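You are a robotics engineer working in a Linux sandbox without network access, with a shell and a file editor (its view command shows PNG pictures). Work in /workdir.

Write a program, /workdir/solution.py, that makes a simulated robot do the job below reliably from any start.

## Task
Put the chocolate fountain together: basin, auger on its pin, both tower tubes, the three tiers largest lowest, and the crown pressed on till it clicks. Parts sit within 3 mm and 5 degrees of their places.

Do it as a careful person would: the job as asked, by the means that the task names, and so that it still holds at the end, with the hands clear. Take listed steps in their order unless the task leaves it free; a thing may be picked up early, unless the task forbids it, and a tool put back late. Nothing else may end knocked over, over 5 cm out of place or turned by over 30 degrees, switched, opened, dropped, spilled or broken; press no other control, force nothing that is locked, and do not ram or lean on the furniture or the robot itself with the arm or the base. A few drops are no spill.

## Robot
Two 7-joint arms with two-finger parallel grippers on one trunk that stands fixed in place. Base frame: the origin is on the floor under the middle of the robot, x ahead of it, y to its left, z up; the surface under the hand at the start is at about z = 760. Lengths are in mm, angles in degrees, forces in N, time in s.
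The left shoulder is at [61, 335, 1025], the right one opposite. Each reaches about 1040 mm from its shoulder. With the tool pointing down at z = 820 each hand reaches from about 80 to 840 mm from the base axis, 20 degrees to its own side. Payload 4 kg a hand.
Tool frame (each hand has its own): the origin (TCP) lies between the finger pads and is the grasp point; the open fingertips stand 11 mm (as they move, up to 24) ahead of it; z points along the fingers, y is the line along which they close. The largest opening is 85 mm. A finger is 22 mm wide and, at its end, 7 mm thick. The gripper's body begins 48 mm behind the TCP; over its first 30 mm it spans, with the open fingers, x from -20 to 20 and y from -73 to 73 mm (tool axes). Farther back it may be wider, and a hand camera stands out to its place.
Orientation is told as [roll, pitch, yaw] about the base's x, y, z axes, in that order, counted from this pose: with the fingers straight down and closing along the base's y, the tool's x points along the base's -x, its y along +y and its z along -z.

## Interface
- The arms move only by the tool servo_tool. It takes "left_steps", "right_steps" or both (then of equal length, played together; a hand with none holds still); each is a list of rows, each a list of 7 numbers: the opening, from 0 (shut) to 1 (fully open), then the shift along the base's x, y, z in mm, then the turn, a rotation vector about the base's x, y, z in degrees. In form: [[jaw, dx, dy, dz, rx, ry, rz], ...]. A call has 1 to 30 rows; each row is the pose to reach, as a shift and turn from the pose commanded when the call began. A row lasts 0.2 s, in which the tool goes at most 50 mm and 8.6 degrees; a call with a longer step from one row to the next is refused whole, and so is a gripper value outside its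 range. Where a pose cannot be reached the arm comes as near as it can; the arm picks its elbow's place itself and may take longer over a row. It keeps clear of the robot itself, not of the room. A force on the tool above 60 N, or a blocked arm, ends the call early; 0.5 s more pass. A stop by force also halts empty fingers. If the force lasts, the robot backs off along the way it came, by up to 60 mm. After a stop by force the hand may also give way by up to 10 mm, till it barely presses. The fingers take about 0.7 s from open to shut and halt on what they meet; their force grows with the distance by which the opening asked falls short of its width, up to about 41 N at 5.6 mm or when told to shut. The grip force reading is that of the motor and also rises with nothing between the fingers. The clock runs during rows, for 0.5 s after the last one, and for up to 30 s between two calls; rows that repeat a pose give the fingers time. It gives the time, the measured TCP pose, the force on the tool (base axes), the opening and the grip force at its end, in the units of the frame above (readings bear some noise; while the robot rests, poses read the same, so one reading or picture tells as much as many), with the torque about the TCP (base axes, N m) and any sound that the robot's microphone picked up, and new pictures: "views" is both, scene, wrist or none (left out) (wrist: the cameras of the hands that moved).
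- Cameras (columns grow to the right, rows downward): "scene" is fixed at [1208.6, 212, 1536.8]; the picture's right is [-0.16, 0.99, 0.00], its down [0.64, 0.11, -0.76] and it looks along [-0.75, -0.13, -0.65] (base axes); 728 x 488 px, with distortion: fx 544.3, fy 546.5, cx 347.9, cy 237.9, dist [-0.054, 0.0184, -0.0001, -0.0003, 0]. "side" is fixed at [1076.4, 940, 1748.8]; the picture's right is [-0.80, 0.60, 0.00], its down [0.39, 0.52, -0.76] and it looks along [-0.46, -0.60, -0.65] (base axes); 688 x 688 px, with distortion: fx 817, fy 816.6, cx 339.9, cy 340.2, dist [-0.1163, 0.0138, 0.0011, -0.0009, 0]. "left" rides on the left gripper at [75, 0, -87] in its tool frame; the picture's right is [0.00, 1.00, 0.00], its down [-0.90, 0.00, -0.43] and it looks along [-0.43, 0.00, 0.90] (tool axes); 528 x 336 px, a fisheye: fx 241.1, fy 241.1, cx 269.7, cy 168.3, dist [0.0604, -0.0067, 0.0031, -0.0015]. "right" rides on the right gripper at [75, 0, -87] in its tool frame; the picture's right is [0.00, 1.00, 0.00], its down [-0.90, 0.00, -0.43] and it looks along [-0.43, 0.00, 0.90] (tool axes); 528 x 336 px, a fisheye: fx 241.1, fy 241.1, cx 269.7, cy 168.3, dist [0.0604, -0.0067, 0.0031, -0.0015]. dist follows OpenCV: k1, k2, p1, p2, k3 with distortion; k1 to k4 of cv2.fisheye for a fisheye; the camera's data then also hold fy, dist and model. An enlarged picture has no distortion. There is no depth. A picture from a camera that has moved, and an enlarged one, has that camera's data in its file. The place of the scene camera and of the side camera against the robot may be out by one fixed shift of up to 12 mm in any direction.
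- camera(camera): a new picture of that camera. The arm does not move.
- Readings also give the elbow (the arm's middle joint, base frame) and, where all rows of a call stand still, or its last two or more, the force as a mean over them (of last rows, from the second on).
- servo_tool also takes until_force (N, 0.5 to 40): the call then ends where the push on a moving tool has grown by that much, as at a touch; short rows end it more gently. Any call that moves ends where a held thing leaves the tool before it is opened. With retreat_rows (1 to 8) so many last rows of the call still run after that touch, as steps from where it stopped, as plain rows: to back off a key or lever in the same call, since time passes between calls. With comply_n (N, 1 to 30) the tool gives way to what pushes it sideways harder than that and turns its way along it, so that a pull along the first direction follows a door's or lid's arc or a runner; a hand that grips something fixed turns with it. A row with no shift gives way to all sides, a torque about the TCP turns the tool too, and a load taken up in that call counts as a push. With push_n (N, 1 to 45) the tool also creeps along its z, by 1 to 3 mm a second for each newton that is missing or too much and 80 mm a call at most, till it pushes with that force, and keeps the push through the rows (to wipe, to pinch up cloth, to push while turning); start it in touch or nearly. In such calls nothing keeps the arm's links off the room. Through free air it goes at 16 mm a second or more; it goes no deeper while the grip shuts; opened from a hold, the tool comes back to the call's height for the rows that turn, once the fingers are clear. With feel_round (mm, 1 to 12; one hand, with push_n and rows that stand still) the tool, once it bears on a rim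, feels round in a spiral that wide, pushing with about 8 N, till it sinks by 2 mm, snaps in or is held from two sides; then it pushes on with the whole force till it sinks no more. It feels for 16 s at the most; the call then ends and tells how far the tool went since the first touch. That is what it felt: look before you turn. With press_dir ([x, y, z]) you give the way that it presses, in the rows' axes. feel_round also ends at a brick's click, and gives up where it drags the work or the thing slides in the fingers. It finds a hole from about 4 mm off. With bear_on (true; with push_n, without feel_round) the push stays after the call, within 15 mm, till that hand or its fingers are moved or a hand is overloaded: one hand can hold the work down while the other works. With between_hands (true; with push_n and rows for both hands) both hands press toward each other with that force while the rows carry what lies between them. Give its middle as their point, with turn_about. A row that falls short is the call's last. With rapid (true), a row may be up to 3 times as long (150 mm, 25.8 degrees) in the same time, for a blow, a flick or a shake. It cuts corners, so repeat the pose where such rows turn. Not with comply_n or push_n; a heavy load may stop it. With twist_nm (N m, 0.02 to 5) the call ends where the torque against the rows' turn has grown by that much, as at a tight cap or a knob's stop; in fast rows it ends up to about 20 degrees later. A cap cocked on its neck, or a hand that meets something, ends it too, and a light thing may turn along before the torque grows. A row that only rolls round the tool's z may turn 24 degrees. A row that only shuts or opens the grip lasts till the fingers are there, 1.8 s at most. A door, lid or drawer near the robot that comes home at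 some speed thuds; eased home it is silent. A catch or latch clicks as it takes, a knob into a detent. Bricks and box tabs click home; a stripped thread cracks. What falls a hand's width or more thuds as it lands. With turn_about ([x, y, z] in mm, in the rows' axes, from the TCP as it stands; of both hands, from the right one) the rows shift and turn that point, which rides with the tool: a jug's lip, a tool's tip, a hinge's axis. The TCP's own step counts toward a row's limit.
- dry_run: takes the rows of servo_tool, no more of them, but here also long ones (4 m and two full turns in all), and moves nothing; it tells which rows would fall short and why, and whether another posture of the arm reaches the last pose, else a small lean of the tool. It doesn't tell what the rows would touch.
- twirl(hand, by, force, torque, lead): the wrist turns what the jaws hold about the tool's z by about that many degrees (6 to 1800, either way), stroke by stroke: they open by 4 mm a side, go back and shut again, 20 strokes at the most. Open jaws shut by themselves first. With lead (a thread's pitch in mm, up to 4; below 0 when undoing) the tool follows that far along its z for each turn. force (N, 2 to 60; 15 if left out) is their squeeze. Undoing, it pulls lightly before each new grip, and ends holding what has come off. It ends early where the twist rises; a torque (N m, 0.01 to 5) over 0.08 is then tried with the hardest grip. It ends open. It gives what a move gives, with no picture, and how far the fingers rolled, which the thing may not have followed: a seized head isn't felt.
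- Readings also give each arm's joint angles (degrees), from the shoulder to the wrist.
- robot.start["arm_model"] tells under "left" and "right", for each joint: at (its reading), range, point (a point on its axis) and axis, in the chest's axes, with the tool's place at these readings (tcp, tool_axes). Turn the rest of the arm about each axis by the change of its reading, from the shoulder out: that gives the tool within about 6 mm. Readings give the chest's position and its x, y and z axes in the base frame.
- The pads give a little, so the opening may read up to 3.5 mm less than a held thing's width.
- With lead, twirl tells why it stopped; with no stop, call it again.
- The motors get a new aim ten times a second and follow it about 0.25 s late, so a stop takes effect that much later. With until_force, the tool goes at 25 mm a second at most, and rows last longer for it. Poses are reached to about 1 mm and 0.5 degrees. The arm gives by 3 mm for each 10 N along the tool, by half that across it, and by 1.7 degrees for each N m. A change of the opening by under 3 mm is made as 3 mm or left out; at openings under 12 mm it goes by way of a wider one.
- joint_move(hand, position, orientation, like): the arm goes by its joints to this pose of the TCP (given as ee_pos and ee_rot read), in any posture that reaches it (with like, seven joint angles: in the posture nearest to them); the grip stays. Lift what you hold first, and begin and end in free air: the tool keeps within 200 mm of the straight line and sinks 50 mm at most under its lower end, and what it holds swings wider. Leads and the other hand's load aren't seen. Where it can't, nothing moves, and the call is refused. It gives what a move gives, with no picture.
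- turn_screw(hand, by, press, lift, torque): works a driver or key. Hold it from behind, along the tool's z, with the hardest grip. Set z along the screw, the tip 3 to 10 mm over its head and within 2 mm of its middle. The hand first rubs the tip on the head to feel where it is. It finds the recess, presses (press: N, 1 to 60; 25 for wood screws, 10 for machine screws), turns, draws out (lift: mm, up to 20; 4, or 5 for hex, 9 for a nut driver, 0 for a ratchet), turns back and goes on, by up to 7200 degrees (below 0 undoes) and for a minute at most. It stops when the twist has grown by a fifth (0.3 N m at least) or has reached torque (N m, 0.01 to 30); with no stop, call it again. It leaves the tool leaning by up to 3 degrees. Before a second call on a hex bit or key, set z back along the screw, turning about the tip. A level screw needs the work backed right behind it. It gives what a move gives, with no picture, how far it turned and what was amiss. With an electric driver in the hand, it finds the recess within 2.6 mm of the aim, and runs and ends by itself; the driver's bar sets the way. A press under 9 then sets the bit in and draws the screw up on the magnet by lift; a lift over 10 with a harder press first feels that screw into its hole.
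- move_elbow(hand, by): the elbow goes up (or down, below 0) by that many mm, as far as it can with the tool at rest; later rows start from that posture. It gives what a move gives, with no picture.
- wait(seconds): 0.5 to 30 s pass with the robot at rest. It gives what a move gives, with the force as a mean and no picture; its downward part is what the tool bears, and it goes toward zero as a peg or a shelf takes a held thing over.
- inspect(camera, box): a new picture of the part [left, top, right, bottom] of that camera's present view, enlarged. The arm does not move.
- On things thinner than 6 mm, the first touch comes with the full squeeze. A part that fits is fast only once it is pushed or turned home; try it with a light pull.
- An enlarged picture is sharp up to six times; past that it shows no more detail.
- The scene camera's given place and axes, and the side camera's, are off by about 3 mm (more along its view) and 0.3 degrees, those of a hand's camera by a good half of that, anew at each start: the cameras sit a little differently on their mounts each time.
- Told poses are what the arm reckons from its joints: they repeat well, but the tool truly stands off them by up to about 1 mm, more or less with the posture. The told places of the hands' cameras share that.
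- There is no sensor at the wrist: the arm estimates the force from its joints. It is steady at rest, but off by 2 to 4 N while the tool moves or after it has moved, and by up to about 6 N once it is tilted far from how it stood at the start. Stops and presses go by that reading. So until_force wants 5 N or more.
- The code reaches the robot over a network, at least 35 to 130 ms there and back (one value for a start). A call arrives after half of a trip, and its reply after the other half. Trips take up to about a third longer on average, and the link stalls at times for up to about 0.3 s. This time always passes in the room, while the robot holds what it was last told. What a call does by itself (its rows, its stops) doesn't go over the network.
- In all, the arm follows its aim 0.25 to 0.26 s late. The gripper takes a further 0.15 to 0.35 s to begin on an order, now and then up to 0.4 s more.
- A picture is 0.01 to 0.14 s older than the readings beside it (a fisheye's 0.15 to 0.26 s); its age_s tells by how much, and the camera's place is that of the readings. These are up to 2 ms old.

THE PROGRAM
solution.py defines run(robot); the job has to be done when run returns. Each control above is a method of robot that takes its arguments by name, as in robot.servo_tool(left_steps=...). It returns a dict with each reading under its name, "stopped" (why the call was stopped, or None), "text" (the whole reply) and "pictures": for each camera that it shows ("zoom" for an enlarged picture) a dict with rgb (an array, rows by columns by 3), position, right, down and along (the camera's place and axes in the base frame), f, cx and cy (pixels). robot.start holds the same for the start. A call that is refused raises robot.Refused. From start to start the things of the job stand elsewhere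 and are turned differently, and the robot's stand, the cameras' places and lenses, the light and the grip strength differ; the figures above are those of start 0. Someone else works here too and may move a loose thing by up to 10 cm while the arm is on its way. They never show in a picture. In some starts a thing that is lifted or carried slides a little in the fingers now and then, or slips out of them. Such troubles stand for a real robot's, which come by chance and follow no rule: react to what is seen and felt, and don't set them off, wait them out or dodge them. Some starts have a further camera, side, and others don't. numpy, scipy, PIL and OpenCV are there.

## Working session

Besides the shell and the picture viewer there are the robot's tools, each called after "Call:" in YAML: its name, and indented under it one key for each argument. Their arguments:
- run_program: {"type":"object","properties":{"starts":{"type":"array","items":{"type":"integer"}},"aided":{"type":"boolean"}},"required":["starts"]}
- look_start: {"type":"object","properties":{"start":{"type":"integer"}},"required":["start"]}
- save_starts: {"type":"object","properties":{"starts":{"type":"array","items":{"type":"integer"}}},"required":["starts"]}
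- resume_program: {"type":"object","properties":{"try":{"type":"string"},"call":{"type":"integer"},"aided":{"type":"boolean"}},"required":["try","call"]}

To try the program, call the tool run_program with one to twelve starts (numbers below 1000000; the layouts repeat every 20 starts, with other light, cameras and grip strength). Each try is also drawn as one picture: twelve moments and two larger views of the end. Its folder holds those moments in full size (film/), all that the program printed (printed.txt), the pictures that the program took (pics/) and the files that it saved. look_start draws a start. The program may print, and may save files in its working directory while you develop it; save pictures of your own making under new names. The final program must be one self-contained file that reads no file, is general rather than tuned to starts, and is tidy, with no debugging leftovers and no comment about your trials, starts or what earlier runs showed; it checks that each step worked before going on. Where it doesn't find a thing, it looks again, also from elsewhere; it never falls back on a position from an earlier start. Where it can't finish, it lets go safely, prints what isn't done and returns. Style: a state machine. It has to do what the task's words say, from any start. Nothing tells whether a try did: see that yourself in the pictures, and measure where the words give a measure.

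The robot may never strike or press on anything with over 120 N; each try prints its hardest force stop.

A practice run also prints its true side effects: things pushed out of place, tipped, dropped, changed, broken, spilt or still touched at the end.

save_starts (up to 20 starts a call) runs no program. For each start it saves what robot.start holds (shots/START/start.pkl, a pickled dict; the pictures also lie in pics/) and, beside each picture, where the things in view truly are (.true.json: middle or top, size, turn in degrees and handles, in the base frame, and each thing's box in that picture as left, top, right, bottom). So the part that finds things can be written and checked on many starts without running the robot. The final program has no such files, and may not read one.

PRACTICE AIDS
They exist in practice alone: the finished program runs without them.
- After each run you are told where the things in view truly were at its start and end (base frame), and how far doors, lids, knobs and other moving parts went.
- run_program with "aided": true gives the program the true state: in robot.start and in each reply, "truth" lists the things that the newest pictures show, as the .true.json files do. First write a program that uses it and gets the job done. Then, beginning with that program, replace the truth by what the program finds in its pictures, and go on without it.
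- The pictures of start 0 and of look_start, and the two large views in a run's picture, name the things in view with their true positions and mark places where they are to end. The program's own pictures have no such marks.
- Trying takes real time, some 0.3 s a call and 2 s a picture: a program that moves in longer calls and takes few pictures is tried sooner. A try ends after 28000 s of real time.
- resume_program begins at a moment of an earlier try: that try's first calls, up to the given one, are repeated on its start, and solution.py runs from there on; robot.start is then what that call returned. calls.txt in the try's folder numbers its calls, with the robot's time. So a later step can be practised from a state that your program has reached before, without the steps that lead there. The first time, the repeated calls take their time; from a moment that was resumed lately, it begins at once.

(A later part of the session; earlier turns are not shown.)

```bash
cd /workdir; ls; ls runs | tail -5; cat runs/011_start0/printed.txt | head -200; wc -l src/*
```

```text
__pycache__
dev
pics
runs
shots
solution.py
src
start0
009_start35
009_start36
009_start38
010_start38
011_start0
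survey basin t=0.0 #0
   find_base chocolate f m=0.73 mid=[504.51  68.14 801.9 ] tilt=0.0 moved=[ 0.51 -1.86 -0.1 ] err=[-0.49 -1.86 -0.1 ] ttilt=0
   calibrate left [505.03  71.11 759.81] [ 75.7    1.3  -87.57] 0.2
   calibrate right [504.98  70.97 759.  ] [ 72.86  -0.41 -86.17] -0.1
   measure fountain ba m=0.91 mid=[533.78 307.98 777.86] tilt=0.0 err=[-0.22 -0.02 -0.14] ttilt=0
   measure auger m=0.59 mid=[568.24 -76.27 841.85] tilt=0.0 err=[ 0.24  0.73 -0.15] ttilt=0 dyaw=0.2
   measure wide tower  m=0.63 mid=[ 520.32 -178.67  797.91] tilt=0.0 err=[ 0.32 -0.67 -0.09] ttilt=0
   measure large fount m=0.77 mid=[564.53 525.87 778.69] tilt=0.0 err=[-0.47 -0.13 -0.31] ttilt=0
   measure medium foun m=0.37 mid=[563.88 527.04 780.63] tilt=0.0
   measure fountain cr m=0.26 mid=[567.95 527.01 771.07] tilt=0.0
   measure narrow towe m=0.26 mid=[463.97 -76.41 816.03] tilt=0.0
   measure medium foun m=0.81 mid=[464.01 -73.7  780.48] tilt=0.0 err=[1.01 0.3  0.48] ttilt=0
   measure small fount m=0.51 mid=[463.96 -71.59 777.91] tilt=0.0
   measure small fount m=0.85 mid=[ 573.1  -292.35  777.41] tilt=0.0 err=[1.1  0.65 0.41] ttilt=0
   measure narrow towe m=0.78 mid=[ 503.79 -375.67  804.06] tilt=0.0 err=[0.79 0.33 0.06] ttilt=0
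   measure fountain cr m=0.78 mid=[ 425.39 -242.31  771.01] tilt=0.0 err=[ 0.39 -0.31  0.01] ttilt=0
approach basin t=256.6 #124
   plan left (Grip(width=31, height=4.5, lean=0.0, across=0.0, back=0.0), 53.0, 330, array([-20.,  47., -36.,  99.,  36.,  46., 117.]), array([  8.,  47., -39.,  88.,  33.,  57., 124.]), np.float64(193.0))
   still_there fountain ba m=0.92 mid=[534.45 308.21 777.72] tilt=0.0 moved=[ 0.66  0.23 -0.14] err=[ 0.45  0.21 -0.28] ttilt=0
   still_there fountain ba m=0.78 mid=[534.04 308.43 777.85] tilt=0.0 moved=[-0.4   0.22  0.13] err=[ 0.04  0.43 -0.15] ttilt=0
   #135 servo_tool [534.6, 308.8, 815.9] F [0.2, -1.3, 2.7] w 53.8 ["stopped in row 4 (left hand): the force on the tool changed by as much as was asked; the commanded pose now lies on the row's line, as far along as the tool got"]
basin: the left hand met something on its way
recover basin t=283.8 #135
survey basin t=286.8 #136
   find_base chocolate f m=0.70 mid=[505.02  71.21 801.86] tilt=0.0 moved=[-0.98  1.21 -0.14] err=[ 0.02  1.21 -0.14] ttilt=0
   measure fountain ba m=0.89 mid=[517.45 247.6  777.96] tilt=0.0 err=[-0.55  0.6  -0.04] ttilt=0
   measure large fount m=0.82 mid=[564.43 525.97 778.72] tilt=0.0 err=[-0.57 -0.03 -0.28] ttilt=0
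   measure medium foun m=0.38 mid=[564.45 527.34 780.68] tilt=0.0
   measure wide tower  m=0.62 mid=[ 520.54 -178.11  797.79] tilt=0.0 err=[ 0.54 -0.11 -0.21] ttilt=0
   measure auger m=0.59 mid=[568.26 -75.99 841.85] tilt=0.0 err=[ 0.26  1.01 -0.15] ttilt=0 dyaw=0.0
   measure narrow towe m=0.28 mid=[463.99 -76.58 816.03] tilt=0.0
   measure medium foun m=0.82 mid=[464.03 -73.88 780.48] tilt=0.0 err=[1.03 0.12 0.48] ttilt=0
   measure small fount m=0.51 mid=[464.01 -71.8  777.92] tilt=0.0
   measure narrow towe m=0.78 mid=[ 503.72 -375.78  804.15] tilt=0.0 err=[0.72 0.22 0.15] ttilt=0
   measure small fount m=0.86 mid=[ 572.94 -292.51  777.44] tilt=0.0 err=[0.94 0.49 0.44] ttilt=0
   measure fountain cr m=0.27 mid=[ 575.02 -295.01  771.02] tilt=0.0
   measure fountain cr m=0.79 mid=[ 425.41 -242.32  770.92] tilt=0.0 err=[ 0.41 -0.32 -0.08] ttilt=0
approach basin t=449.9 #205
   plan left (Grip(width=31, height=4.5, lean=0.0, across=0.0, back=0.0), 53.0, 330, array([ -8.,  44., -29., 101.,  30.,  42.,  39.]), array([ 11.,  45., -32.,  88.,  27.,  55.,  53.]), np.float64(205.7))
   still_there fountain ba m=0.89 mid=[517.88 248.   777.71] tilt=0.0 moved=[ 0.42  0.39 -0.25] err=[-0.12  1.   -0.29] ttilt=0
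   still_there fountain ba m=0.77 mid=[518.42 247.52 777.79] tilt=0.0 moved=[ 0.54 -0.47  0.08] err=[ 0.42  0.52 -0.21] ttilt=0
   check_tower chocolate f m=0.36 mid=[505.74  70.76 801.99] tilt=0.0 moved=[ 0.72 -0.45 -0.01] err=[ 0.74  0.76 -0.01] ttilt=0
   check_grip fountain ba m=0.75 mid=[505.82  71.32 887.47] tilt=0.1 moved=[ 0.39 -0.13  0.18] err=[-0.18  0.32 -0.53] ttilt=0
   #230 servo_tool [504.8, 72.3, 837.4] F [0.8, -1.4, 0.0] w 30.7 ["stopped in row 7 (left hand): the force on the tool changed by as much as was asked; the commanded pose now lies on the row's line, as far along as the tool got"]
   lowered -0.2 [ 11.2  44.8 -32.3  88.4  27.6  54.8  53.1]
   verify fountain ba m=0.85 mid=[505.32  71.88 827.8 ] tilt=0.2 moved=[ 0.3   0.68 -0.2 ] err=[ 0.32  0.88 -0.2 ] ttilt=0
approach auger t=501.3 #239
   plan right (Grip(width=8, height=122.5, lean=0.0, across=0.0, back=0.0), 30.0, 270, array([ 12.,  44., -29.,  70.,  21.,  71.,   9.]), array([ 30.,  46., -30.,  55.,  21.,  83.,  -9.]), np.float64(0.6))
   still_there auger m=0.59 mid=[568.37 -75.91 841.73] tilt=0.0 moved=[ 0.11  0.08 -0.11] err=[ 0.37  1.09 -0.27] ttilt=0 dyaw=0.4
   still_there auger m=0.60 mid=[568.33 -75.9  841.5 ] tilt=0.0 moved=[-0.04  0.02 -0.24] err=[ 0.33  1.1  -0.5 ] ttilt=0 dyaw=1.2
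   check_tower fountain ba m=0.54 mid=[504.6   70.54 828.01] tilt=0.2 moved=[-0.71 -1.35  0.2 ] err=[-0.4  -0.46  0.01] ttilt=0
   check_grip auger m=0.72 mid=[505.43  71.45 941.8 ] tilt=0.6 moved=[0.19 0.13 0.6 ] err=[ 0.43  0.45 -0.2 ] ttilt=0 dyaw=1.1
   #264 servo_tool [504.2, 71.0, 973.3] F [0.6, -0.8, 1.3] w 7.7 ["stopped in row 5 (right hand): the force on the tool changed by as much as was asked; the commanded pose now lies on the row's line, as far along as the tool got"]
   lowered 0.0 [ 31.6  45.2 -24.9  55.6  17.8  82.   -7.3]
   verify auger m=0.71 mid=[504.66  70.45 895.67] tilt=0.2 moved=[-0.35 -0.75 -0.33] err=[ 0.66  0.45 -0.33] ttilt=0 dyaw=-0.3
approach wide tube t=554.0 #273
   plan right (Grip(width=38, height=52.5, lean=45, across=-11, back=0.0), 60.0, 30, array([-33.,  46., -44., 133.,  11., -21.,  41.]), array([ -7.,  48., -50., 108.,   4.,   6.,  49.]), np.float64(15.3))
   still_there wide tower  m=0.61 mid=[ 520.38 -177.76  798.17] tilt=0.0 moved=[-0.17  0.35  0.38] err=[0.38 0.24 0.17] ttilt=0
   still_there wide tower  m=0.74 mid=[ 520.6  -177.87  798.01] tilt=0.0 moved=[ 0.23 -0.11 -0.16] err=[0.6  0.13 0.01] ttilt=0
   check_tower fountain ba m=0.57 mid=[504.58  70.54 828.  ] tilt=0.2 moved=[-0.73 -1.35  0.2 ] err=[-0.42 -0.46  0.  ] ttilt=0
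   check_grip wide tower  m=0.75 mid=[ 507.16   77.73 1024.69] tilt=9.6 moved=[ 2.09  6.46 -3.65] err=[ 2.16  7.73 -3.31] ttilt=0
   #297 servo_tool [503.5, 63.6, 905.6] F [-0.5, 0.3, 3.0] w 37.1 ["stopped in row 21 (right hand): the force on the tool changed by as much as was asked; the commanded pose now lies on the row's line, as far along as the tool got"]
   #299 servo_tool [503.2, 70.5, 892.2] F [-0.4, -0.1, 1.5] w 37.1 ['the right tool went since the first touch: [0.6, 6.8, -13.2]', 'stopped in row 2 (right hand): it sank and bears again, or is held from two sides; the commanded pose is now the measured one']
   #300 servo_tool [503.1, 70.3, 892.2] F [-1.0, -0.8, 1.8] w 37.1 ["stopped in row 1 (right hand): the force on the tool changed by as much as was asked; the commanded pose now lies on the row's line, as far along as the tool got"]
   lowered -3.1 [  4.4  41.7 -39.9 100.2   3.8  18.8  42.4]
   verify wide tower  m=0.68 mid=[503.79  70.97 851.51] tilt=0.3 moved=[-1.23 -0.24  0.51] err=[-0.21  0.97  0.51] ttilt=0
approach narrow tube t=619.4 #308
   plan right (Grip(width=31, height=57, lean=0.0, across=0.0, back=0.0), 53.0, 90, array([-25.,  37., -28., 103.,  23.,  47.,  45.]), array([ 28.,  48., -35.,  57.,  25.,  82.,  93.]), np.float64(10.8))
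   still_there narrow towe m=0.86 mid=[ 503.68 -375.11  804.28] tilt=0.0 moved=[-0.04  0.67  0.13] err=[0.68 0.89 0.28] ttilt=0
   still_there narrow towe m=0.77 mid=[ 504.31 -375.01  804.17] tilt=0.0 moved=[ 0.63  0.1  -0.11] err=[1.31 0.99 0.17] ttilt=0
   check_tower fountain ba m=0.62 mid=[503.99  70.21 828.  ] tilt=0.2 moved=[-1.33 -1.67  0.2 ] err=[-0.01  0.21  0.  ] ttilt=0
   check_grip narrow towe m=0.67 mid=[ 504.67   71.37 1035.3 ] tilt=0.3 moved=[ 0.46 -0.14 -0.07] err=[-0.33  1.37  0.3 ] ttilt=0
   #332 servo_tool [505.2, 70.2, 955.4] F [0.9, -0.6, 2.1] w 31.4 ["stopped in row 14 (right hand): the force on the tool changed by as much as was asked; the commanded pose now lies on the row's line, as far along as the tool got"]
   lowered 0.2 [ 23.7  50.5 -45.5  57.2  33.4  83.3  89.3]
   verify narrow towe m=0.83 mid=[504.91  70.86 919.5 ] tilt=0.1 moved=[-0.11 -0.35  0.5 ] err=[-0.09  0.86  0.5 ] ttilt=0
approach large tier t=665.0 #340
   plan left (Grip(width=46, height=22, lean=45, across=-11, back=0.0), 68.0, 330, array([-69.,  59., -38.,  96., -23.,  35., 111.]), array([-30.,  47., -55., 115., -18.,  14.,  84.]), np.float64(37.6))
   still_there large fount m=0.85 mid=[564.06 525.98 778.64] tilt=0.0 moved=[-0.37  0.01 -0.08] err=[-0.94 -0.02 -0.36] ttilt=0
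   still_there large fount m=0.85 mid=[564.46 525.74 778.67] tilt=0.0 moved=[ 0.4  -0.24  0.03] err=[-0.54 -0.26 -0.33] ttilt=0
   check_tower fountain ba m=0.62 mid=[505.4   71.44 827.95] tilt=0.2 moved=[ 0.08 -0.44  0.15] err=[ 1.4   1.44 -0.05] ttilt=0
   check_grip large fount m=0.79 mid=[ 504.48   71.62 1011.25] tilt=3.6 moved=[-0.45 -0.12  0.86] err=[-0.52  0.62  0.25] ttilt=0
   #365 servo_tool [502.7, 79.3, 892.3] F [-0.1, -1.8, -2.1] w 44.2 ["stopped in row 17 (left hand): the force on the tool changed by as much as was asked; the commanded pose now lies on the row's line, as far along as the tool got"]
   lowered 0.4 [-31.4  47.8 -53.5 116.4 -37.6  14.2 105.7]
   verify large fount m=0.67 mid=[505.05  71.42 865.69] tilt=0.2 moved=[ 0.03  0.21 -1.31] err=[ 0.05  1.42 -0.31] ttilt=0
approach medium tier t=732.9 #374
   plan right (Grip(width=38, height=20, lean=45, across=-11, back=0.0), 60.0, 0, array([-29.,  59., -52., 125.,   8.,  -4.,  68.]), array([ -7.,  43., -51., 106.,  -6.,  11.,  55.]), np.float64(25.5))
   still_there medium foun m=0.73 mid=[463.92 -73.32 780.28] tilt=0.0 moved=[-0.11  0.56 -0.2 ] err=[0.92 0.68 0.28] ttilt=0
   still_there medium foun m=0.73 mid=[463.83 -73.25 780.27] tilt=0.0 moved=[-0.09  0.08 -0.01] err=[0.83 0.75 0.27] ttilt=0
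   check_tower fountain ba m=0.64 mid=[503.29  69.85 827.81] tilt=0.2 moved=[-2.02 -2.03  0.01] err=[-0.71 -0.15 -0.19] ttilt=0
   check_grip medium foun m=0.92 mid=[ 505.01   71.68 1011.06] tilt=0.3 moved=[ 0.39 -0.11 -0.33] err=[0.01 1.68 0.06] ttilt=0
   #399 servo_tool [502.9, 63.3, 930.0] F [0.1, -0.7, 1.6] w 37.8 ["stopped in row 13 (right hand): the force on the tool changed by as much as was asked; the commanded pose now lies on the row's line, as far along as the tool got"]
   lowered 0.7 [ -4.3  39.9 -45.  106.2 -26.3  12.4  74.3]
   verify medium foun m=0.83 mid=[504.55  71.24 905.71] tilt=0.2 moved=[-0.46  0.04  0.21] err=[-0.45  0.24 -0.29] ttilt=0
approach small tier t=795.7 #408
   plan right (Grip(width=38, height=18, lean=0.0, across=0.0, back=0.0), 60.0, 345, array([-13.,  47., -28.,  90.,  27.,  49.,  34.]), array([ 29.,  47., -30.,  57.,  22.,  81.,  -9.]), np.float64(21.5))
   still_there small fount m=0.80 mid=[ 572.72 -292.15  777.21] tilt=0.0 moved=[-0.22  0.36 -0.23] err=[0.72 0.85 0.21] ttilt=0
   still_there small fount m=0.79 mid=[ 573.24 -292.21  776.93] tilt=0.0 moved=[ 0.53 -0.06 -0.28] err=[ 1.24  0.79 -0.07] ttilt=0
   check_tower fountain ba m=0.64 mid=[503.3   69.98 827.9 ] tilt=0.2 moved=[-2.01 -1.9   0.09] err=[-0.7  -0.02 -0.1 ] ttilt=0
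   check_grip small fount m=0.85 mid=[ 505.03   70.38 1008.5 ] tilt=0.3 moved=[ 0.   -0.57 -0.04] err=[ 0.03  0.38 -0.5 ] ttilt=0
   #432 servo_tool [504.5, 71.8, 956.0] F [0.0, 0.4, 1.8] w 38.4 ["stopped in row 9 (right hand): the force on the tool changed by as much as was asked; the commanded pose now lies on the row's line, as far along as the tool got"]
   lowered 0.2 [ 32.3  45.9 -23.3  57.2  17.2  79.8  -7. ]
   verify small fount m=0.80 mid=[504.91  71.6  932.5 ] tilt=0.1 moved=[-0.1   0.39 -0.  ] err=[-0.09  0.6  -0.5 ] ttilt=0
approach crown t=841.9 #441
   plan right (Grip(width=54, height=9, lean=0.0, across=0.0, back=0.0), 76.0, 315, array([ -6.,  37., -28., 118.,  32.,  32.,  31.]), array([ 30.,  46., -29.,  54.,  21.,  85., -23.]), np.float64(3.7))
   still_there fountain cr m=0.83 mid=[ 425.19 -241.65  770.85] tilt=0.0 moved=[-0.22  0.68 -0.06] err=[ 0.19  0.35 -0.15] ttilt=0
   still_there fountain cr m=0.81 mid=[ 425.53 -240.5   771.19] tilt=0.0 moved=[0.34 1.14 0.33] err=[0.53 1.5  0.19] ttilt=0
   check_tower fountain ba m=0.64 mid=[503.3   69.83 827.8 ] tilt=0.2 moved=[-2.01 -2.05 -0.01] err=[-0.7  -0.17 -0.2 ] ttilt=0
   check_grip fountain cr m=0.66 mid=[ 504.     70.79 1000.85] tilt=2.9 moved=[-0.55 -0.87 -1.84] err=[-0.    0.79 -1.15] ttilt=0
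   #465 servo_tool [505.6, 71.6, 983.6] F [0.2, -0.3, 1.6] w 52.8 ["stopped in row 4 (right hand): the force on the tool changed by as much as was asked; the commanded pose now lies on the row's line, as far along as the tool got"]
   lowered -0.6 [ 33.7  42.1 -18.5  58.2  13.   78.7 -20.4]
   verify fountain cr m=0.82 mid=[504.73  70.9  962.33] tilt=0.7 moved=[-0.29 -0.31 -0.67] err=[-0.27  0.9  -1.67] ttilt=0
press crown t=882.6 #474
   #478 servo_tool [505.0, 71.3, 996.4] F [-0.8, -0.6, 2.1] w 45.1 ["stopped in row 6 (right hand): the force on the tool changed by as much as was asked; the commanded pose now lies on the row's line, as far along as the tool got"]
   #491 servo_tool [505.8, 71.4, 995.2] F [-0.3, -2.8, 26.2] w 42.9 ['heard: snap']
   #492 servo_tool [503.8, 70.5, 1008.6] F [1.0, -0.3, 0.5] w 45.1 ['stopped in row 5 (right hand): the held thing left the tool; the commanded pose is now the measured one']
   verify fountain cr m=0.81 mid=[505.84  71.86 963.59] tilt=0.4 moved=[0.82 0.65 0.59] err=[0.84 0.86 0.59] ttilt=0
finish  t=908.6 #497
The fountain is together.
calls 499 time 914.0 cpu 67
   89 src/1_geometry.py
   72 src/2_shapes.py
   45 src/2b_hand.py
  109 src/2c_parts.py
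  174 src/3_vision.py
  126 src/4_survey.py
  174 src/5_arm.py
  105 src/6_plan.py
  404 src/7_job.py
 1298 total
```

```bash
cd /workdir; cat src/1_geometry.py src/2_shapes.py src/2b_hand.py src/2c_parts.py
```

```text
"""Puts the chocolate fountain together, part by part, with the two hand cameras as its eyes.

Lengths are in mm, angles in degrees and forces in N. A part's own frame has its origin in
the middle of its foot and its z along its axis.
"""
from dataclasses import dataclass, field
from functools import cache, cached_property

import cv2
import numpy as np
from scipy import ndimage
from scipy.spatial.transform import Rotation

UP = np.array([0.0, 0.0, 1.0])
FINGERS_DOWN = np.diag([-1.0, 1.0, -1.0])
TABLE = 760.0
STAND = 12.0                    # thickness of the drying stand that parts may be on
SIDE = {'left': 1, 'right': -1}


# ---------------------------------------------------------------------------- geometry

def rotation(vector):
    return Rotation.from_rotvec(vector, degrees=True).as_matrix()


def rotation_vector(matrix):
    return Rotation.from_matrix(matrix).as_rotvec(degrees=True)


def hand_axes(yaw, lean=0.0):
    """Tool axes for fingers that point down, leant toward the camera's side, then yawed."""
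    return Rotation.from_euler('ZY', [yaw, lean], degrees=True).as_matrix() @ FINGERS_DOWN


def unit(v):
    return v / (np.linalg.norm(v, axis=-1, keepdims=True) + 1e-12)


def angle_between(a, b):
    return float(np.degrees(np.arccos(np.clip(unit(a) @ unit(b), -1, 1))))


def wrap(angle, period=360.0):
    return (angle + period / 2) % period - period / 2


class Pose:
    def __init__(self, p, axes=np.eye(3)):
        self.p = np.array(p, float)
        self.axes = np.array(axes, float)

    def __matmul__(self, other):
        return Pose(self.to_world(other.p), self.axes @ other.axes)

    def to_world(self, points):
        return points @ self.axes.T + self.p

    def to_local(self, points):
        return (points - self.p) @ self.axes

    def inverse(self):
        return Pose(-self.p @ self.axes, self.axes.T)

    def shifted(self, by):
        return Pose(self.p + by, self.axes)

    def nudged(self, q):
        """Shifted by q[:3] and turned by q[3:], both in the pose's own axes."""
        return self @ Pose(q[:3], rotation(q[3:]))

    def toward(self, other, share):
        turn = rotation_vector(other.axes @ self.axes.T)
        return Pose(self.p + share * (other.p - self.p), rotation(share * turn) @ self.axes)

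    def gap_to(self, other):
        """Distance and angle to the other pose."""
        turn = rotation_vector(other.axes @ self.axes.T)
        return float(np.linalg.norm(other.p - self.p)), float(np.linalg.norm(turn))

    @property
    def z(self):
        return self.axes[:, 2]

    @property
    def yaw(self):
        return float(np.degrees(np.arctan2(self.axes[1, 0], self.axes[0, 0])))


# ---------------------------------------------------------------------------- shapes

def circle(radius, height):
    """Points on a ring round the z axis, and the ring's direction at each."""
    a = np.linspace(0, 2 * np.pi, int(np.clip(2.5 * radius, 20, 80)), endpoint=False)
    return (np.stack([radius * np.cos(a), radius * np.sin(a), 0 * a + height], 1),
            np.stack([-np.sin(a), np.cos(a), 0 * a], 1))


def segment(a, b, spacing=2.0):
    """Points on a straight edge, and its direction at each."""
    a, b = np.array(a, float), np.array(b, float)
    n = max(2, int(np.linalg.norm(b - a) / spacing))
    return a + np.outer((np.arange(n) + 0.5) / n, b - a), np.tile(unit(b - a), (n, 1))


class Shape:
    """A turned body: its section in (radius, height), its sharp rings and its straight walls."""

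    CELL, AROUND = 0.25, 80

    def __init__(self, section, rings, walls=(), other_edges=()):
        self.section = self.envelope = np.array(section, float)
        self.radius, self.height = self.section.max(0)
        self.slender = self.height > 3 * self.radius
        self.walls = walls
        self.edges = [circle(*ring) for ring in rings] + list(other_edges)
        cells = np.zeros((int(self.height / self.CELL) + 9, int(self.radius / self.CELL) + 5), np.uint8)
        cv2.fillPoly(cells, [np.int32(np.round(self.section / self.CELL) + [0, 4])], 1)
        self.solid = cv2.erode(cells, np.ones((3, 3), np.uint8)) > 0

    def outline(self, eye):
        """Points and directions of the edges, with the walls' contours as seen from the eye."""
        edges = list(self.edges)
        reach, bearing = np.hypot(eye[0], eye[1]), np.arctan2(eye[1], eye[0])
        for radius, low, high in self.walls:
            if reach > 1.5 * radius:
                for a in bearing + np.array([1, -1]) * np.arccos(radius / reach):
                    x, y = radius * np.cos(a), radius * np.sin(a)
                    edges.append(segment([x, y, low], [x, y, high]))
        return np.vstack([e[0] for e in edges]), np.vstack([e[1] for e in edges])

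    def contains(self, points):
        column = np.minimum(np.hypot(points[..., 0], points[..., 1]) / self.CELL, self.solid.shape[1] - 1)
        row = np.clip(points[..., 2] / self.CELL + 4, 0, self.solid.shape[0] - 1)
        return self.solid[np.int32(row + 0.5), np.int32(column + 0.5)]

    def hides(self, points, eye):
        """Which of the points the body hides from the eye (all in the body's frame)."""
        rays = unit(eye - points)
        size = np.hypot(self.radius, self.height / 2)
        nearest = (([0, 0, self.height / 2] - points) * rays).sum(1)
        steps = np.maximum(nearest - size, 0.5)[:, None] + np.arange(0, 2 * size, 0.7)
        return self.contains(points[:, None] + steps[..., None] * rays[:, None]).any(1)

    @cached_property
    def distances(self):
        free = np.ones((int(self.height) + 2 * self.AROUND, int(self.radius) + self.AROUND), np.uint8)
        cv2.fillPoly(free, [np.int32(np.round(self.envelope) + [0, self.AROUND])], 0)
        return ndimage.distance_transform_edt(free)

    def distance(self, points):
        """How far the points are from the body, up to AROUND."""
        column = np.minimum(np.hypot(points[..., 0], points[..., 1]), self.distances.shape[1] - 1)
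        row = np.clip(points[..., 2] + self.AROUND, 0, self.distances.shape[0] - 1)
        return self.distances[np.int32(row + 0.5), np.int32(column + 0.5)]

    @cached_property
    def surface(self):
        return np.vstack([circle(r, z)[0][::2] for r, z in self.envelope if r > 0.4 * self.radius])


def fingertip(opening):
    """How far the fingertips stand ahead of the TCP."""
    return -32.75 + np.sqrt(57.15 ** 2 - ((opening - 12) / 2) ** 2)


def hand_boxes(opening):
    """The fingers and the palm as boxes in the tool frame: rows of lowest and highest corner."""
    tip, y = fingertip(opening), opening / 2
    finger = np.array([[[-11, y, tip - 38], [11, y + 7.5, tip]],
                       [[-11, y + 6, tip - 46], [11, y + 14, tip - 6]],
                       [[-20, y - 4, tip - 60], [20, y + 31, tip - 38]],
                       [[-20, 0, -98], [20, max(y + 31, 64), tip - 58]]])
    other = np.sort(finger * [1, -1, 1], axis=1)
    return np.vstack([finger, other, [[[-38, -42, -105], [38, 42, -68]], [[-20, -42, -70], [20, 42, -48]]]])


def hand_hides(opening, points, eye):
    """Which of the points the hand hides from the eye (all in the tool frame)."""
    rays = points - eye + 1e-9
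    hidden = np.zeros(points.shape[:-1], bool)
    for low, high in hand_boxes(opening):
        a, b = (low - 1 - eye) / rays, (high + 1 - eye) / rays
        enter, leave = np.minimum(a, b).max(-1), np.maximum(a, b).min(-1)
        hidden |= (enter < leave) & (enter < 1) & (leave > 0)
    return hidden


WRIST_BOXES = np.array([[[-38, -38, -260], [38, 38, -105]], [[-55, -25, -122], [-28, 25, -87]],
                        [[38, -15, -125], [98, 15, -87]], [[30, -46, -167], [76, 46, -143]],
                        [[-55, -60, -365], [55, 60, -260]]])


@cache
def hand_points(opening):
    """Points all over the hand and wrist, in the tool frame."""
    points = []
    for low, high in np.vstack([hand_boxes(opening), WRIST_BOXES]):
        spacing = 7 if high[2] > -30 else 18
        counts = np.int32(np.ceil((high - low) / spacing)) + 1
        cells = np.indices(counts).reshape(3, -1).T
        outside = ((cells == 0) | (cells == counts - 1)).any(1)
        points.append(low + (high - low) * cells[outside] / (counts - 1))
    return np.vstack(points)


def square(half, height):
    corners = [(half, half), (-half, half), (-half, -half), (half, -half)]
    return [segment([*a, height], [*b, height], 0.8) for a, b in zip(corners, corners[1:] + corners[:1])]


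def dome(radius, neck, bore, shoulder, hub, height):
    """A tier: a dome that carries a neck, with a hub that reaches down inside it."""
    a = np.linspace(0, np.arccos(neck / radius), 7)
    outside = np.stack([radius * np.cos(a), shoulder * np.sin(a) / np.sin(a[-1])], 1)
    section = [*outside, (neck, height), (bore, height), (bore, hub), (neck, hub), *(outside[::-1] - [2, 2]).clip(0)]
    return Shape(section, [(radius, 0), (neck, height), (bore, height)], [(neck, shoulder + 2, height)])


class Screw(Shape):
    """The auger: a hub, a shaft and a flight that starts and ends on the x side, square to its socket."""

    FLIGHT, PITCH, START, TURNS = 11.5, 18.92, 26.2, 5

    def __init__(self):
        a = np.linspace(0, 2 * np.pi * self.TURNS, 36 * self.TURNS)
        helix = np.stack([self.FLIGHT * np.cos(a), self.FLIGHT * np.sin(a), self.START + self.PITCH * a / (2 * np.pi)], 1)
        end = helix[-1, 2]
        super().__init__([(0, 0), (9.25, 0), (9.25, 22), (4, 28), (4, 138.6), (2.6, 140), (0, 140)],
                         [(9.25, 0), (4, 138.6), (2.6, 140)], [(9.25, 0, 22), (4, end, 138)],
                         [(helix, unit(np.gradient(helix, axis=0))), segment([5, 0, end], [11, 0, end], 0.5)])
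        self.radius = self.FLIGHT
        self.envelope = np.vstack([self.section[:3], [(self.FLIGHT, self.START), (self.FLIGHT, end), (4, end)], self.section[4:]])

    def contains(self, points):
        x, y, z = np.moveaxis(points, -1, 0)
        off = wrap(z - self.START - self.PITCH * np.arctan2(y, x) / (2 * np.pi), self.PITCH)
        turns = (z - off - self.START) / self.PITCH
        flight = (np.hypot(x, y) < self.FLIGHT - 0.4) & (abs(off + 0.6) < 0.5) & (turns > 0) & (turns < self.TURNS)
        return flight | super().contains(points)


BASE = Shape([(0, 0), (70, 0), (66.1, 46), (63, 50), (12, 50), (12, 64), (10, 66), (3, 66), (3, 84), (0, 84)],
             [(63, 50.5), (66.1, 46.5), (10, 66.5), (12, 64.5)])
PIN = Shape([(0, 0), (3, 0), (3, 84), (0, 84)], [], other_edges=square(2.6, 84))
BASIN = Shape([(12.4, 0), (60, 0), (83.6, 34), (83.6, 36), (80.6, 35), (58.6, 3), (15.5, 3), (15.5, 14.5), (12.4, 14.5)],
              [(83.6, 36), (80.6, 35), (58.6, 3.2), (14.5, 14.5), (12.4, 14.5)])
AUGER = Screw()
WIDE_TUBE = Shape([(16, 0), (19, 0), (19, 46), (23, 46), (23, 50), (19, 50), (19, 75), (18, 76), (17, 76), (16, 75)],
                  [(19, 0), (23, 46), (23, 50), (19, 50), (19, 75), (17.8, 76), (16.5, 75)],
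                  [(19, 0, 46), (23, 46, 50), (19, 50, 75)])
NARROW_TUBE = Shape([(12.6, 0), (15.5, 0), (15.5, 14), (19, 14), (19, 24), (15.5, 24), (15.5, 87), (14.5, 88), (12.6, 88)],
                    [(15.5, 0), (19, 14), (19, 24), (15.5, 24), (14.5, 88), (12.6, 88)],
                    [(15.5, 0, 14), (19, 14, 24), (15.5, 24, 87)])
LARGE_TIER = dome(58, 22.8, 19.6, 20, 15, 38)
MEDIUM_TIER = dome(46, 19.2, 16.1, 16.5, 14, 41)
SMALL_TIER = dome(35, 19.2, 16.1, 14, 11, 35)
CROWN = Shape([(16, 0), (19, 0), (19, 13), (27, 21), (26.2, 22), (16, 15)], [(26.3, 22), (16, 15), (19, 0)], [(19, 0, 13)])


@dataclass(frozen=True)
class Grip:
    """The hand leans from the part's axis, and the axis crosses a point of the pads at that height."""

    width: float
    height: float
    lean: float = 0.0
    across: float = 0.0         # the point of the pads: along the tool's x, and back from the tips
    back: float = 0.0

    @property
    def point(self):
        return np.array([self.across, 0, fingertip(self.width) - self.back])

    def hand(self, spin):
        """The hand's pose in the part's frame."""
        axes = hand_axes(spin, self.lean)
        return Pose(UP * self.height - axes @ self.point, axes)


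@dataclass(frozen=True, eq=False)
class Part:
    name: str
    shape: Shape
    seat: float                 # height of its foot over the base's foot, once it is in place
    grips: tuple                # for when it stands, the best first
    side_grips: tuple = ()      # for when it lies


def leaning(width, height):
    """A grip that leaves the axis free above the part, so that the tower can pass by the palm."""
    return Grip(width, height, 45, -11)


def from_the_side(width, height, depth):
    """Grips for a part that lies: the pads keep above that height and reach that deep past its axis."""
    grips = []
    for lean in (60, 75, 90, -60, -75):
        cos, sin = np.cos(np.radians(lean)), abs(np.sin(np.radians(lean)))
        back = (depth - 11 * cos) / sin
        grips.append(Grip(width, height + 11 * sin + back * cos, lean, 0, back))
    return tuple(grips)


PARTS = (Part('basin', BASIN, 50, (Grip(31, 4.5),)),
         Part('auger', AUGER, 66, (Grip(8, 122.5),), from_the_side(8, 122.5, 8.5)),
         Part('wide tube', WIDE_TUBE, 53, (leaning(38, 52.5),), from_the_side(38, 52.5, 14)),
         Part('narrow tube', NARROW_TUBE, 115, (Grip(31, 57), leaning(31, 55)),
              from_the_side(31, 48, 11.5) + from_the_side(31, 27, 12) + from_the_side(38, 16, 13)),
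         Part('large tier', LARGE_TIER, 88, (leaning(46, 22),)),
         Part('medium tier', MEDIUM_TIER, 125, (Grip(38, 22), leaning(38, 20))),
         Part('small tier', SMALL_TIER, 155, (Grip(38, 18), leaning(38, 17))),
         Part('crown', CROWN, 192, (Grip(54, 9),)))
```

```bash
cd /workdir; cat src/3_vision.py src/4_survey.py
```

```text
# ---------------------------------------------------------------------------- pictures

def edge_field(image, blur):
    """Squared colour gradient as a vector at twice its angle, so that its sign drops out."""
    smooth = cv2.GaussianBlur(np.float32(image), (0, 0), blur)
    gx = cv2.Sobel(smooth, -1, 1, 0, scale=1 / 8)
    gy = cv2.Sobel(smooth, -1, 0, 1, scale=1 / 8)
    return np.dstack([(gx * gx - gy * gy).mean(2), (2 * gx * gy).mean(2)])


def levelled(edges, faint):
    """The edge field with all edges well above the faint ones made equally strong."""
    return edges / (np.linalg.norm(edges, axis=-1, keepdims=True) + faint ** 2)


def doubled(normals):
    x, y = normals[..., 0], normals[..., 1]
    return np.stack([x * x - y * y, 2 * x * y], -1)


def sample(image, uv):
    return cv2.remap(image, np.float32(uv), None, cv2.INTER_LINEAR)


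class View:
    """One picture of a hand camera, with the hand as it stood."""

    def __init__(self, picture, camera, hand=None, opening=85.0):
        self.picture = picture
        self.camera = camera
        self.hand = hand
        self.opening = opening
        self.shrunk = {}

    @cached_property
    def edges(self):
        return edge_field(self.picture['rgb'], 1.1)

    def coarse_edges(self, shrink):
        if shrink not in self.shrunk:
            small = cv2.resize(self.picture['rgb'], None, fx=shrink, fy=shrink, interpolation=cv2.INTER_AREA)
            self.shrunk[shrink] = levelled(edge_field(small, 0.7), 3.0)
        return self.shrunk[shrink]

    def project(self, points):
        pic = self.picture
        local = self.camera.to_local(points)
        off_axis = np.hypot(local[..., 0], local[..., 1]) + 1e-9
        if pic.get('model') == 'fisheye':
            angle = np.minimum(np.arctan2(off_axis, local[..., 2]), 1.5)
            scale = angle * np.polyval([*pic['dist'][::-1], 1], angle ** 2) / off_axis
        else:
            scale = 1 / np.maximum(local[..., 2], 1)
        return local[..., :2] * scale[..., None] * [pic['f'], pic.get('fy', pic['f'])] + [pic['cx'], pic['cy']]

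    def pixels_per_mm(self, point):
        return self.picture['f'] / np.linalg.norm(point - self.camera.p)

    def normals(self, points, directions):
        along = unit(self.project(points + 0.1 * directions) - self.project(points))
        return along[:, ::-1] * [1, -1]

    def shows(self, points):
        """Which points lie in the picture and clear of the hand's own fingers."""
        uv = self.project(points)
        shown = ((uv > 3) & (uv < np.array(self.picture['rgb'].shape[1::-1]) - 4)).all(-1)
        if self.hand is not None:
            shown &= ~hand_hides(self.opening, self.hand.to_local(points), self.hand.to_local(self.camera.p))
        return shown

    def nearest_edges(self, uv, normals, width):
        """For each point: how far along its normal the edges near it lie, and how clear they are."""
        step = max(0.5, width / 6)
        offsets = step * np.arange(-np.ceil(3 * width / step) - 1, np.ceil(3 * width / step) + 2)
        found = sample(self.edges, uv[:, None] + offsets[:, None] * normals[:, None])
        along = np.maximum((found * doubled(normals)[:, None]).sum(-1), 0)
        before, at, after = along[:, :-2], along[:, 1:-1], along[:, 2:]
        clarity = (at / (np.linalg.norm(found[:, 1:-1], axis=-1) + 1e-6)) ** 3 * at / (at + 4)
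        where = offsets[1:-1] + step * np.clip((after - before) / (2 * (2 * at - before - after) + 1e-6), -0.5, 0.5)
        weight = ((at > before) & (at >= after)) * clarity * np.exp(-0.5 * (where / width) ** 2)
        return (weight * where).sum(1) / (weight.sum(1) + 1e-9), weight.max(1)


def visible_outline(view, shape, pose, others=()):
    """The shape's edges that the view should show, in the shape's frame."""
    points, directions = shape.outline(pose.to_local(view.camera.p))
    world = pose.to_world(points)
    shown = view.shows(world)
    for body, at in [(shape, pose), *others]:
        shown[shown] = ~body.hides(at.to_local(world[shown]), at.to_local(view.camera.p))
    return points[shown], directions[shown]


def align(traces, place, spread, widths):
    """Finds the q that lays edge points on the pictures' edges, and tells how well they lie.

    traces holds (view, points, directions), place(q, view) gives the points' frame, spread is how
    far each number of q is thought to be from zero, and widths how far to search in each round.
    """
    traces = [trace for trace in traces if len(trace[1])]
    spread = np.maximum(np.array(spread, float), 1e-4)
    q, match = np.zeros(len(spread)), [np.zeros(1)]
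    for width in widths:
        stiffness, pull, match = np.diag(spread ** -2), -q / spread ** 2, []
        for view, points, directions in traces:
            pose = place(q, view)
            world = pose.to_world(points)
            scale = view.pixels_per_mm(world.mean(0))
            uv, normals = view.project(world), view.normals(world, directions @ pose.axes.T)
            offset, weight = view.nearest_edges(uv, normals, max(width * scale, 0.7))
            moved = np.array([view.project(place(q + 0.01 * e, view).to_world(points)) for e in np.eye(len(q))])
            slope = ((moved - uv) * normals).sum(-1) / (0.01 * scale)
            stiffness += 2 * (slope * weight) @ slope.T
            pull += 2 * (slope * weight) @ (offset / scale)
            match.append(weight)
        q = q + np.linalg.solve(stiffness, pull)
    return q, float(np.concatenate(match or [np.zeros(1)]).mean())


def shift_scores(traces, pose, shifts):
    """Roughly how well the edge points lie on the pictures' edges after each of the shifts."""
    total, count = np.zeros(len(shifts)), 1
    for view, points, directions in traces:
        if len(points):
            world = pose.to_world(points)
            shrink = 1 / np.ceil(view.pixels_per_mm(world.mean(0)) / 2)
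            uv = (view.project(world + shifts[:, None]) + 0.5) * shrink - 0.5
            found = sample(view.coarse_edges(shrink), uv)
            total += (found * doubled(view.normals(world, directions @ pose.axes.T))).sum((1, 2))
            count += len(points)
    return total / count


def grid(first, second, reach, step=1.0):
    """Shifts along two directions, out to the reach."""
    steps = np.arange(-reach, reach + step / 2, step)
    return (steps[:, None, None] * first + steps[:, None] * second).reshape(-1, 3)


def level_grid(reach):
    return grid(*np.eye(3)[:2], reach)


FINE = (1.0, 1.0, 0.7, 0.7, 0.5, 0.5, 0.35, 0.35, 0.35)


def fit(views, shape, guesses, shifts, spread, others=(), axes=None, tries=6):
    """The pose near one of the guesses at which the shape's edges match the views best, and the match (0 to 1).

    spread is the doubt that the shifts leave: three shifts and three turns, in these axes or the shape's own.
    """
    def traces(pose):
        return [(view, *visible_outline(view, shape, pose, others)) for view in views]

    starts = []
    for guess in guesses:
        scores = shift_scores(traces(guess), guess, shifts)
        for _ in range(3):
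            best = scores.argmax()
            starts.append((scores[best], guess.shifted(shifts[best])))
            scores[np.linalg.norm(shifts - shifts[best], axis=1) < 2.5] = -1
    results = []
    for score, start in sorted(starts, key=lambda s: -s[0])[:tries]:
        if score > -1:
            middle = Pose(start.to_world(UP * shape.height / 2), start.axes if axes is None else axes)

            def place(q, view=None, middle=middle, rest=middle.inverse() @ start):
                return middle.nudged(q) @ rest

            q, match = align(traces(start), place, spread, FINE)
            results.append((place(q), match))
    return max(results, key=lambda result: result[1])


# ---------------------------------------------------------------------------- finding things

class Survey:
    """Several views from above, laid over each other in level planes across the table."""

    CORNER, SIZE, CELL, BORDER = np.array([120.0, -762.0]), (390, 762), 2.0, 60
    FINE_CELL, REACH = 1.5, 1.2

    def __init__(self, views):
        self.views = views
        self.flats = [self.flatten(view) for view in views]
        self.layers = {}

    def flatten(self, view):
        """The view as a camera that looks straight down would have it.

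        Its channels: weight, not bare table, the edge field (two) and the colour (three).
        """
        height = view.camera.p[2] - TABLE
        count = int(self.REACH * height / (2 * self.FINE_CELL))
        steps = (np.arange(count) - (count - 1) / 2) * 4 * self.FINE_CELL
        dx, dy = np.meshgrid(steps, steps, indexing='ij')
        points = view.camera.p + np.dstack([dx, dy, 0 * dx - height])

        def enlarge(coarse):
            return cv2.resize(np.float32(coarse), (4 * count, 4 * count))

        image = np.float32(sample(view.picture['rgb'], enlarge(view.project(points))))
        shown = enlarge(cv2.erode(np.uint8(view.shows(points)), np.ones((3, 3)))) > 0.5
        weight = shown * enlarge((1 + (dx ** 2 + dy ** 2) / height ** 2) ** -3)
        pixels = image[shown][::7]
        brightness = pixels.mean(1)
        darker = (brightness > np.percentile(brightness, 15)) & (brightness <= np.percentile(brightness, 50))
        relative = cv2.GaussianBlur(image, (0, 0), 0.8) / np.median(pixels[darker], axis=0)
        covered = (relative.max(2) > 1.55) | (np.ptp(relative, axis=2) > 0.35)
        colour = np.log(relative + 0.1)
        return np.float32(np.dstack([weight, covered, levelled(edge_field(image, 0.8), 5.0),
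                                     colour - colour.mean(2, keepdims=True)]))

    def lay(self, z, channels, cell=CELL):
        """The first channels of all views as they fall on the plane at that height."""
        size = tuple(int(n * self.CELL / cell) for n in self.SIZE[::-1])
        laid = []
        for view, flat in zip(self.views, self.flats):
            eye = view.camera.p
            gain = (eye[2] - TABLE) / max(eye[2] - z, 1) / self.FINE_CELL
            x, y = (self.CORNER - eye[:2]) * gain + (len(flat) - 1) / 2
            warp = np.array([[gain * cell, 0, y], [0, gain * cell, x]])
            laid.append(cv2.warpAffine(flat, warp, size, flags=cv2.INTER_LINEAR | cv2.WARP_INVERSE_MAP)[..., :channels])
        return np.array(laid)

    def layer(self, point, stride):
        """The views' mean cover and edge field at the point, for each shift of it to a cell."""
        z = 4 * round(point[2] / 4)
        if z not in self.layers:
            laid = self.lay(z, 4)
            weight, seen = laid[..., 0], laid[..., 0] > 0.03
            cover = ((seen * laid[..., 1]).sum(0) / np.maximum(seen.sum(0), 3)) ** 4
            edges = [(weight * laid[..., k]).sum(0) / (weight.sum(0) + 0.2) for k in (2, 3)]
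            self.layers[z] = [np.pad(cv2.GaussianBlur(np.float32(plane), (0, 0), 0.7), self.BORDER)
                              for plane in (cover, *edges)]
        i, j = np.int32(np.round(point[:2] / self.CELL)) + self.BORDER
        return [plane[i:i + self.SIZE[0]:stride, j:j + self.SIZE[1]:stride] for plane in self.layers[z]]

    def score(self, shape, pose, stride):
        """How much the views look like the shape, for each shift of the pose to a cell."""
        eye = pose.to_local(UP * (TABLE + 400))
        points, directions = shape.outline(eye)
        keep = ~shape.hides(points, eye) & (abs(directions @ pose.axes[2]) < 0.5)
        normals = np.float32(doubled(unit((directions[keep] @ pose.axes.T)[:, :2]) * [1, -1]))
        total = 0
        for point, normal in zip(pose.to_world(points[keep]), normals):
            _, even, odd = self.layer(point, stride)
            total = total + even * normal[0] + odd * normal[1]
        total /= len(normals)
        if shape.slender and (shape is AUGER or abs(pose.z[2]) < 0.5):
            spine = pose.to_world(np.outer(np.linspace(0.15, 0.9, 7) * shape.height, UP))
            across = unit(np.cross(pose.z, UP))[None] if abs(pose.z[2]) < 0.5 else np.eye(3)[:2]
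            flanks = (spine[:, None] + np.vstack([across, -across]) * (shape.radius + 7)).reshape(-1, 3)
            total += 0.7 * (np.mean([self.layer(p, stride)[0] for p in spine], 0)
                            - np.mean([self.layer(p, stride)[0] for p in flanks], 0))
        return total

    def candidates(self, shape, rests, count):
        """The most likely poses of the shape with their scores, given the ways in which it may rest."""
        stride = 1 if len(rests) < 5 else 2
        scores = np.array([self.score(shape, rest, stride) for rest in rests])
        best = scores.max(0)
        peaks = np.argwhere(best == ndimage.maximum_filter(best, 24 // stride + 1))
        peaks = peaks[np.argsort(-best[tuple(peaks.T)])[:count]]
        return [(best[i, j], rests[scores[:, i, j].argmax()].shifted([*(self.CORNER + self.CELL * stride * np.array([i, j])), 0]))
                for i, j in peaks]

    def hull(self, cell):
        """Cells (x, y, z from the table up) through which hardly any view sees the bare table."""
        solid, doubtful = [], []
        for z in np.arange(TABLE + cell, TABLE + 290, cell):
            laid = self.lay(z, 7, cell)
            seen = laid[..., 0] > 0.03
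            count = seen.sum(0)
            bare = (seen & (laid[..., 1] < 0.5)).sum(0)
            colour = laid[..., 4:] * seen[..., None]
            variance = ((colour ** 2).sum(0) - colour.sum(0) ** 2 / np.maximum(count, 1)[..., None]).sum(-1)
            solid.append((bare <= count // 6) & (count >= 3) & (variance < 0.09 * count))
            doubtful.append(bare == 0)
        solid = ndimage.binary_opening(solid, np.ones((1, 2, 2)))
        labels, _ = ndimage.label(solid)
        solid &= np.isin(labels, labels[:5])
        for k in range(1, len(solid)):
            solid[k] |= solid[k - 1] & doubtful[k]
        return np.moveaxis(solid, 0, 2)


def standing(level=TABLE):
    return Pose(UP * level)


def lying(shape, yaw):
    """On its side as it comes to rest, with the middle over the origin and the top end toward the yaw."""
    pitches = np.radians(np.arange(-8, 8, 0.25))[:, None]
    r, z = shape.envelope.T
    heights = (r * np.cos(pitches) + (z - shape.height / 2) * np.sin(pitches)).max(1)
    axes = rotation([0, 0, yaw]) @ rotation([0, 90 + np.degrees(pitches[heights.argmin(), 0]), 0])
    return Pose(UP * (TABLE + heights.min()) - axes[:, 2] * shape.height / 2, axes)
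```

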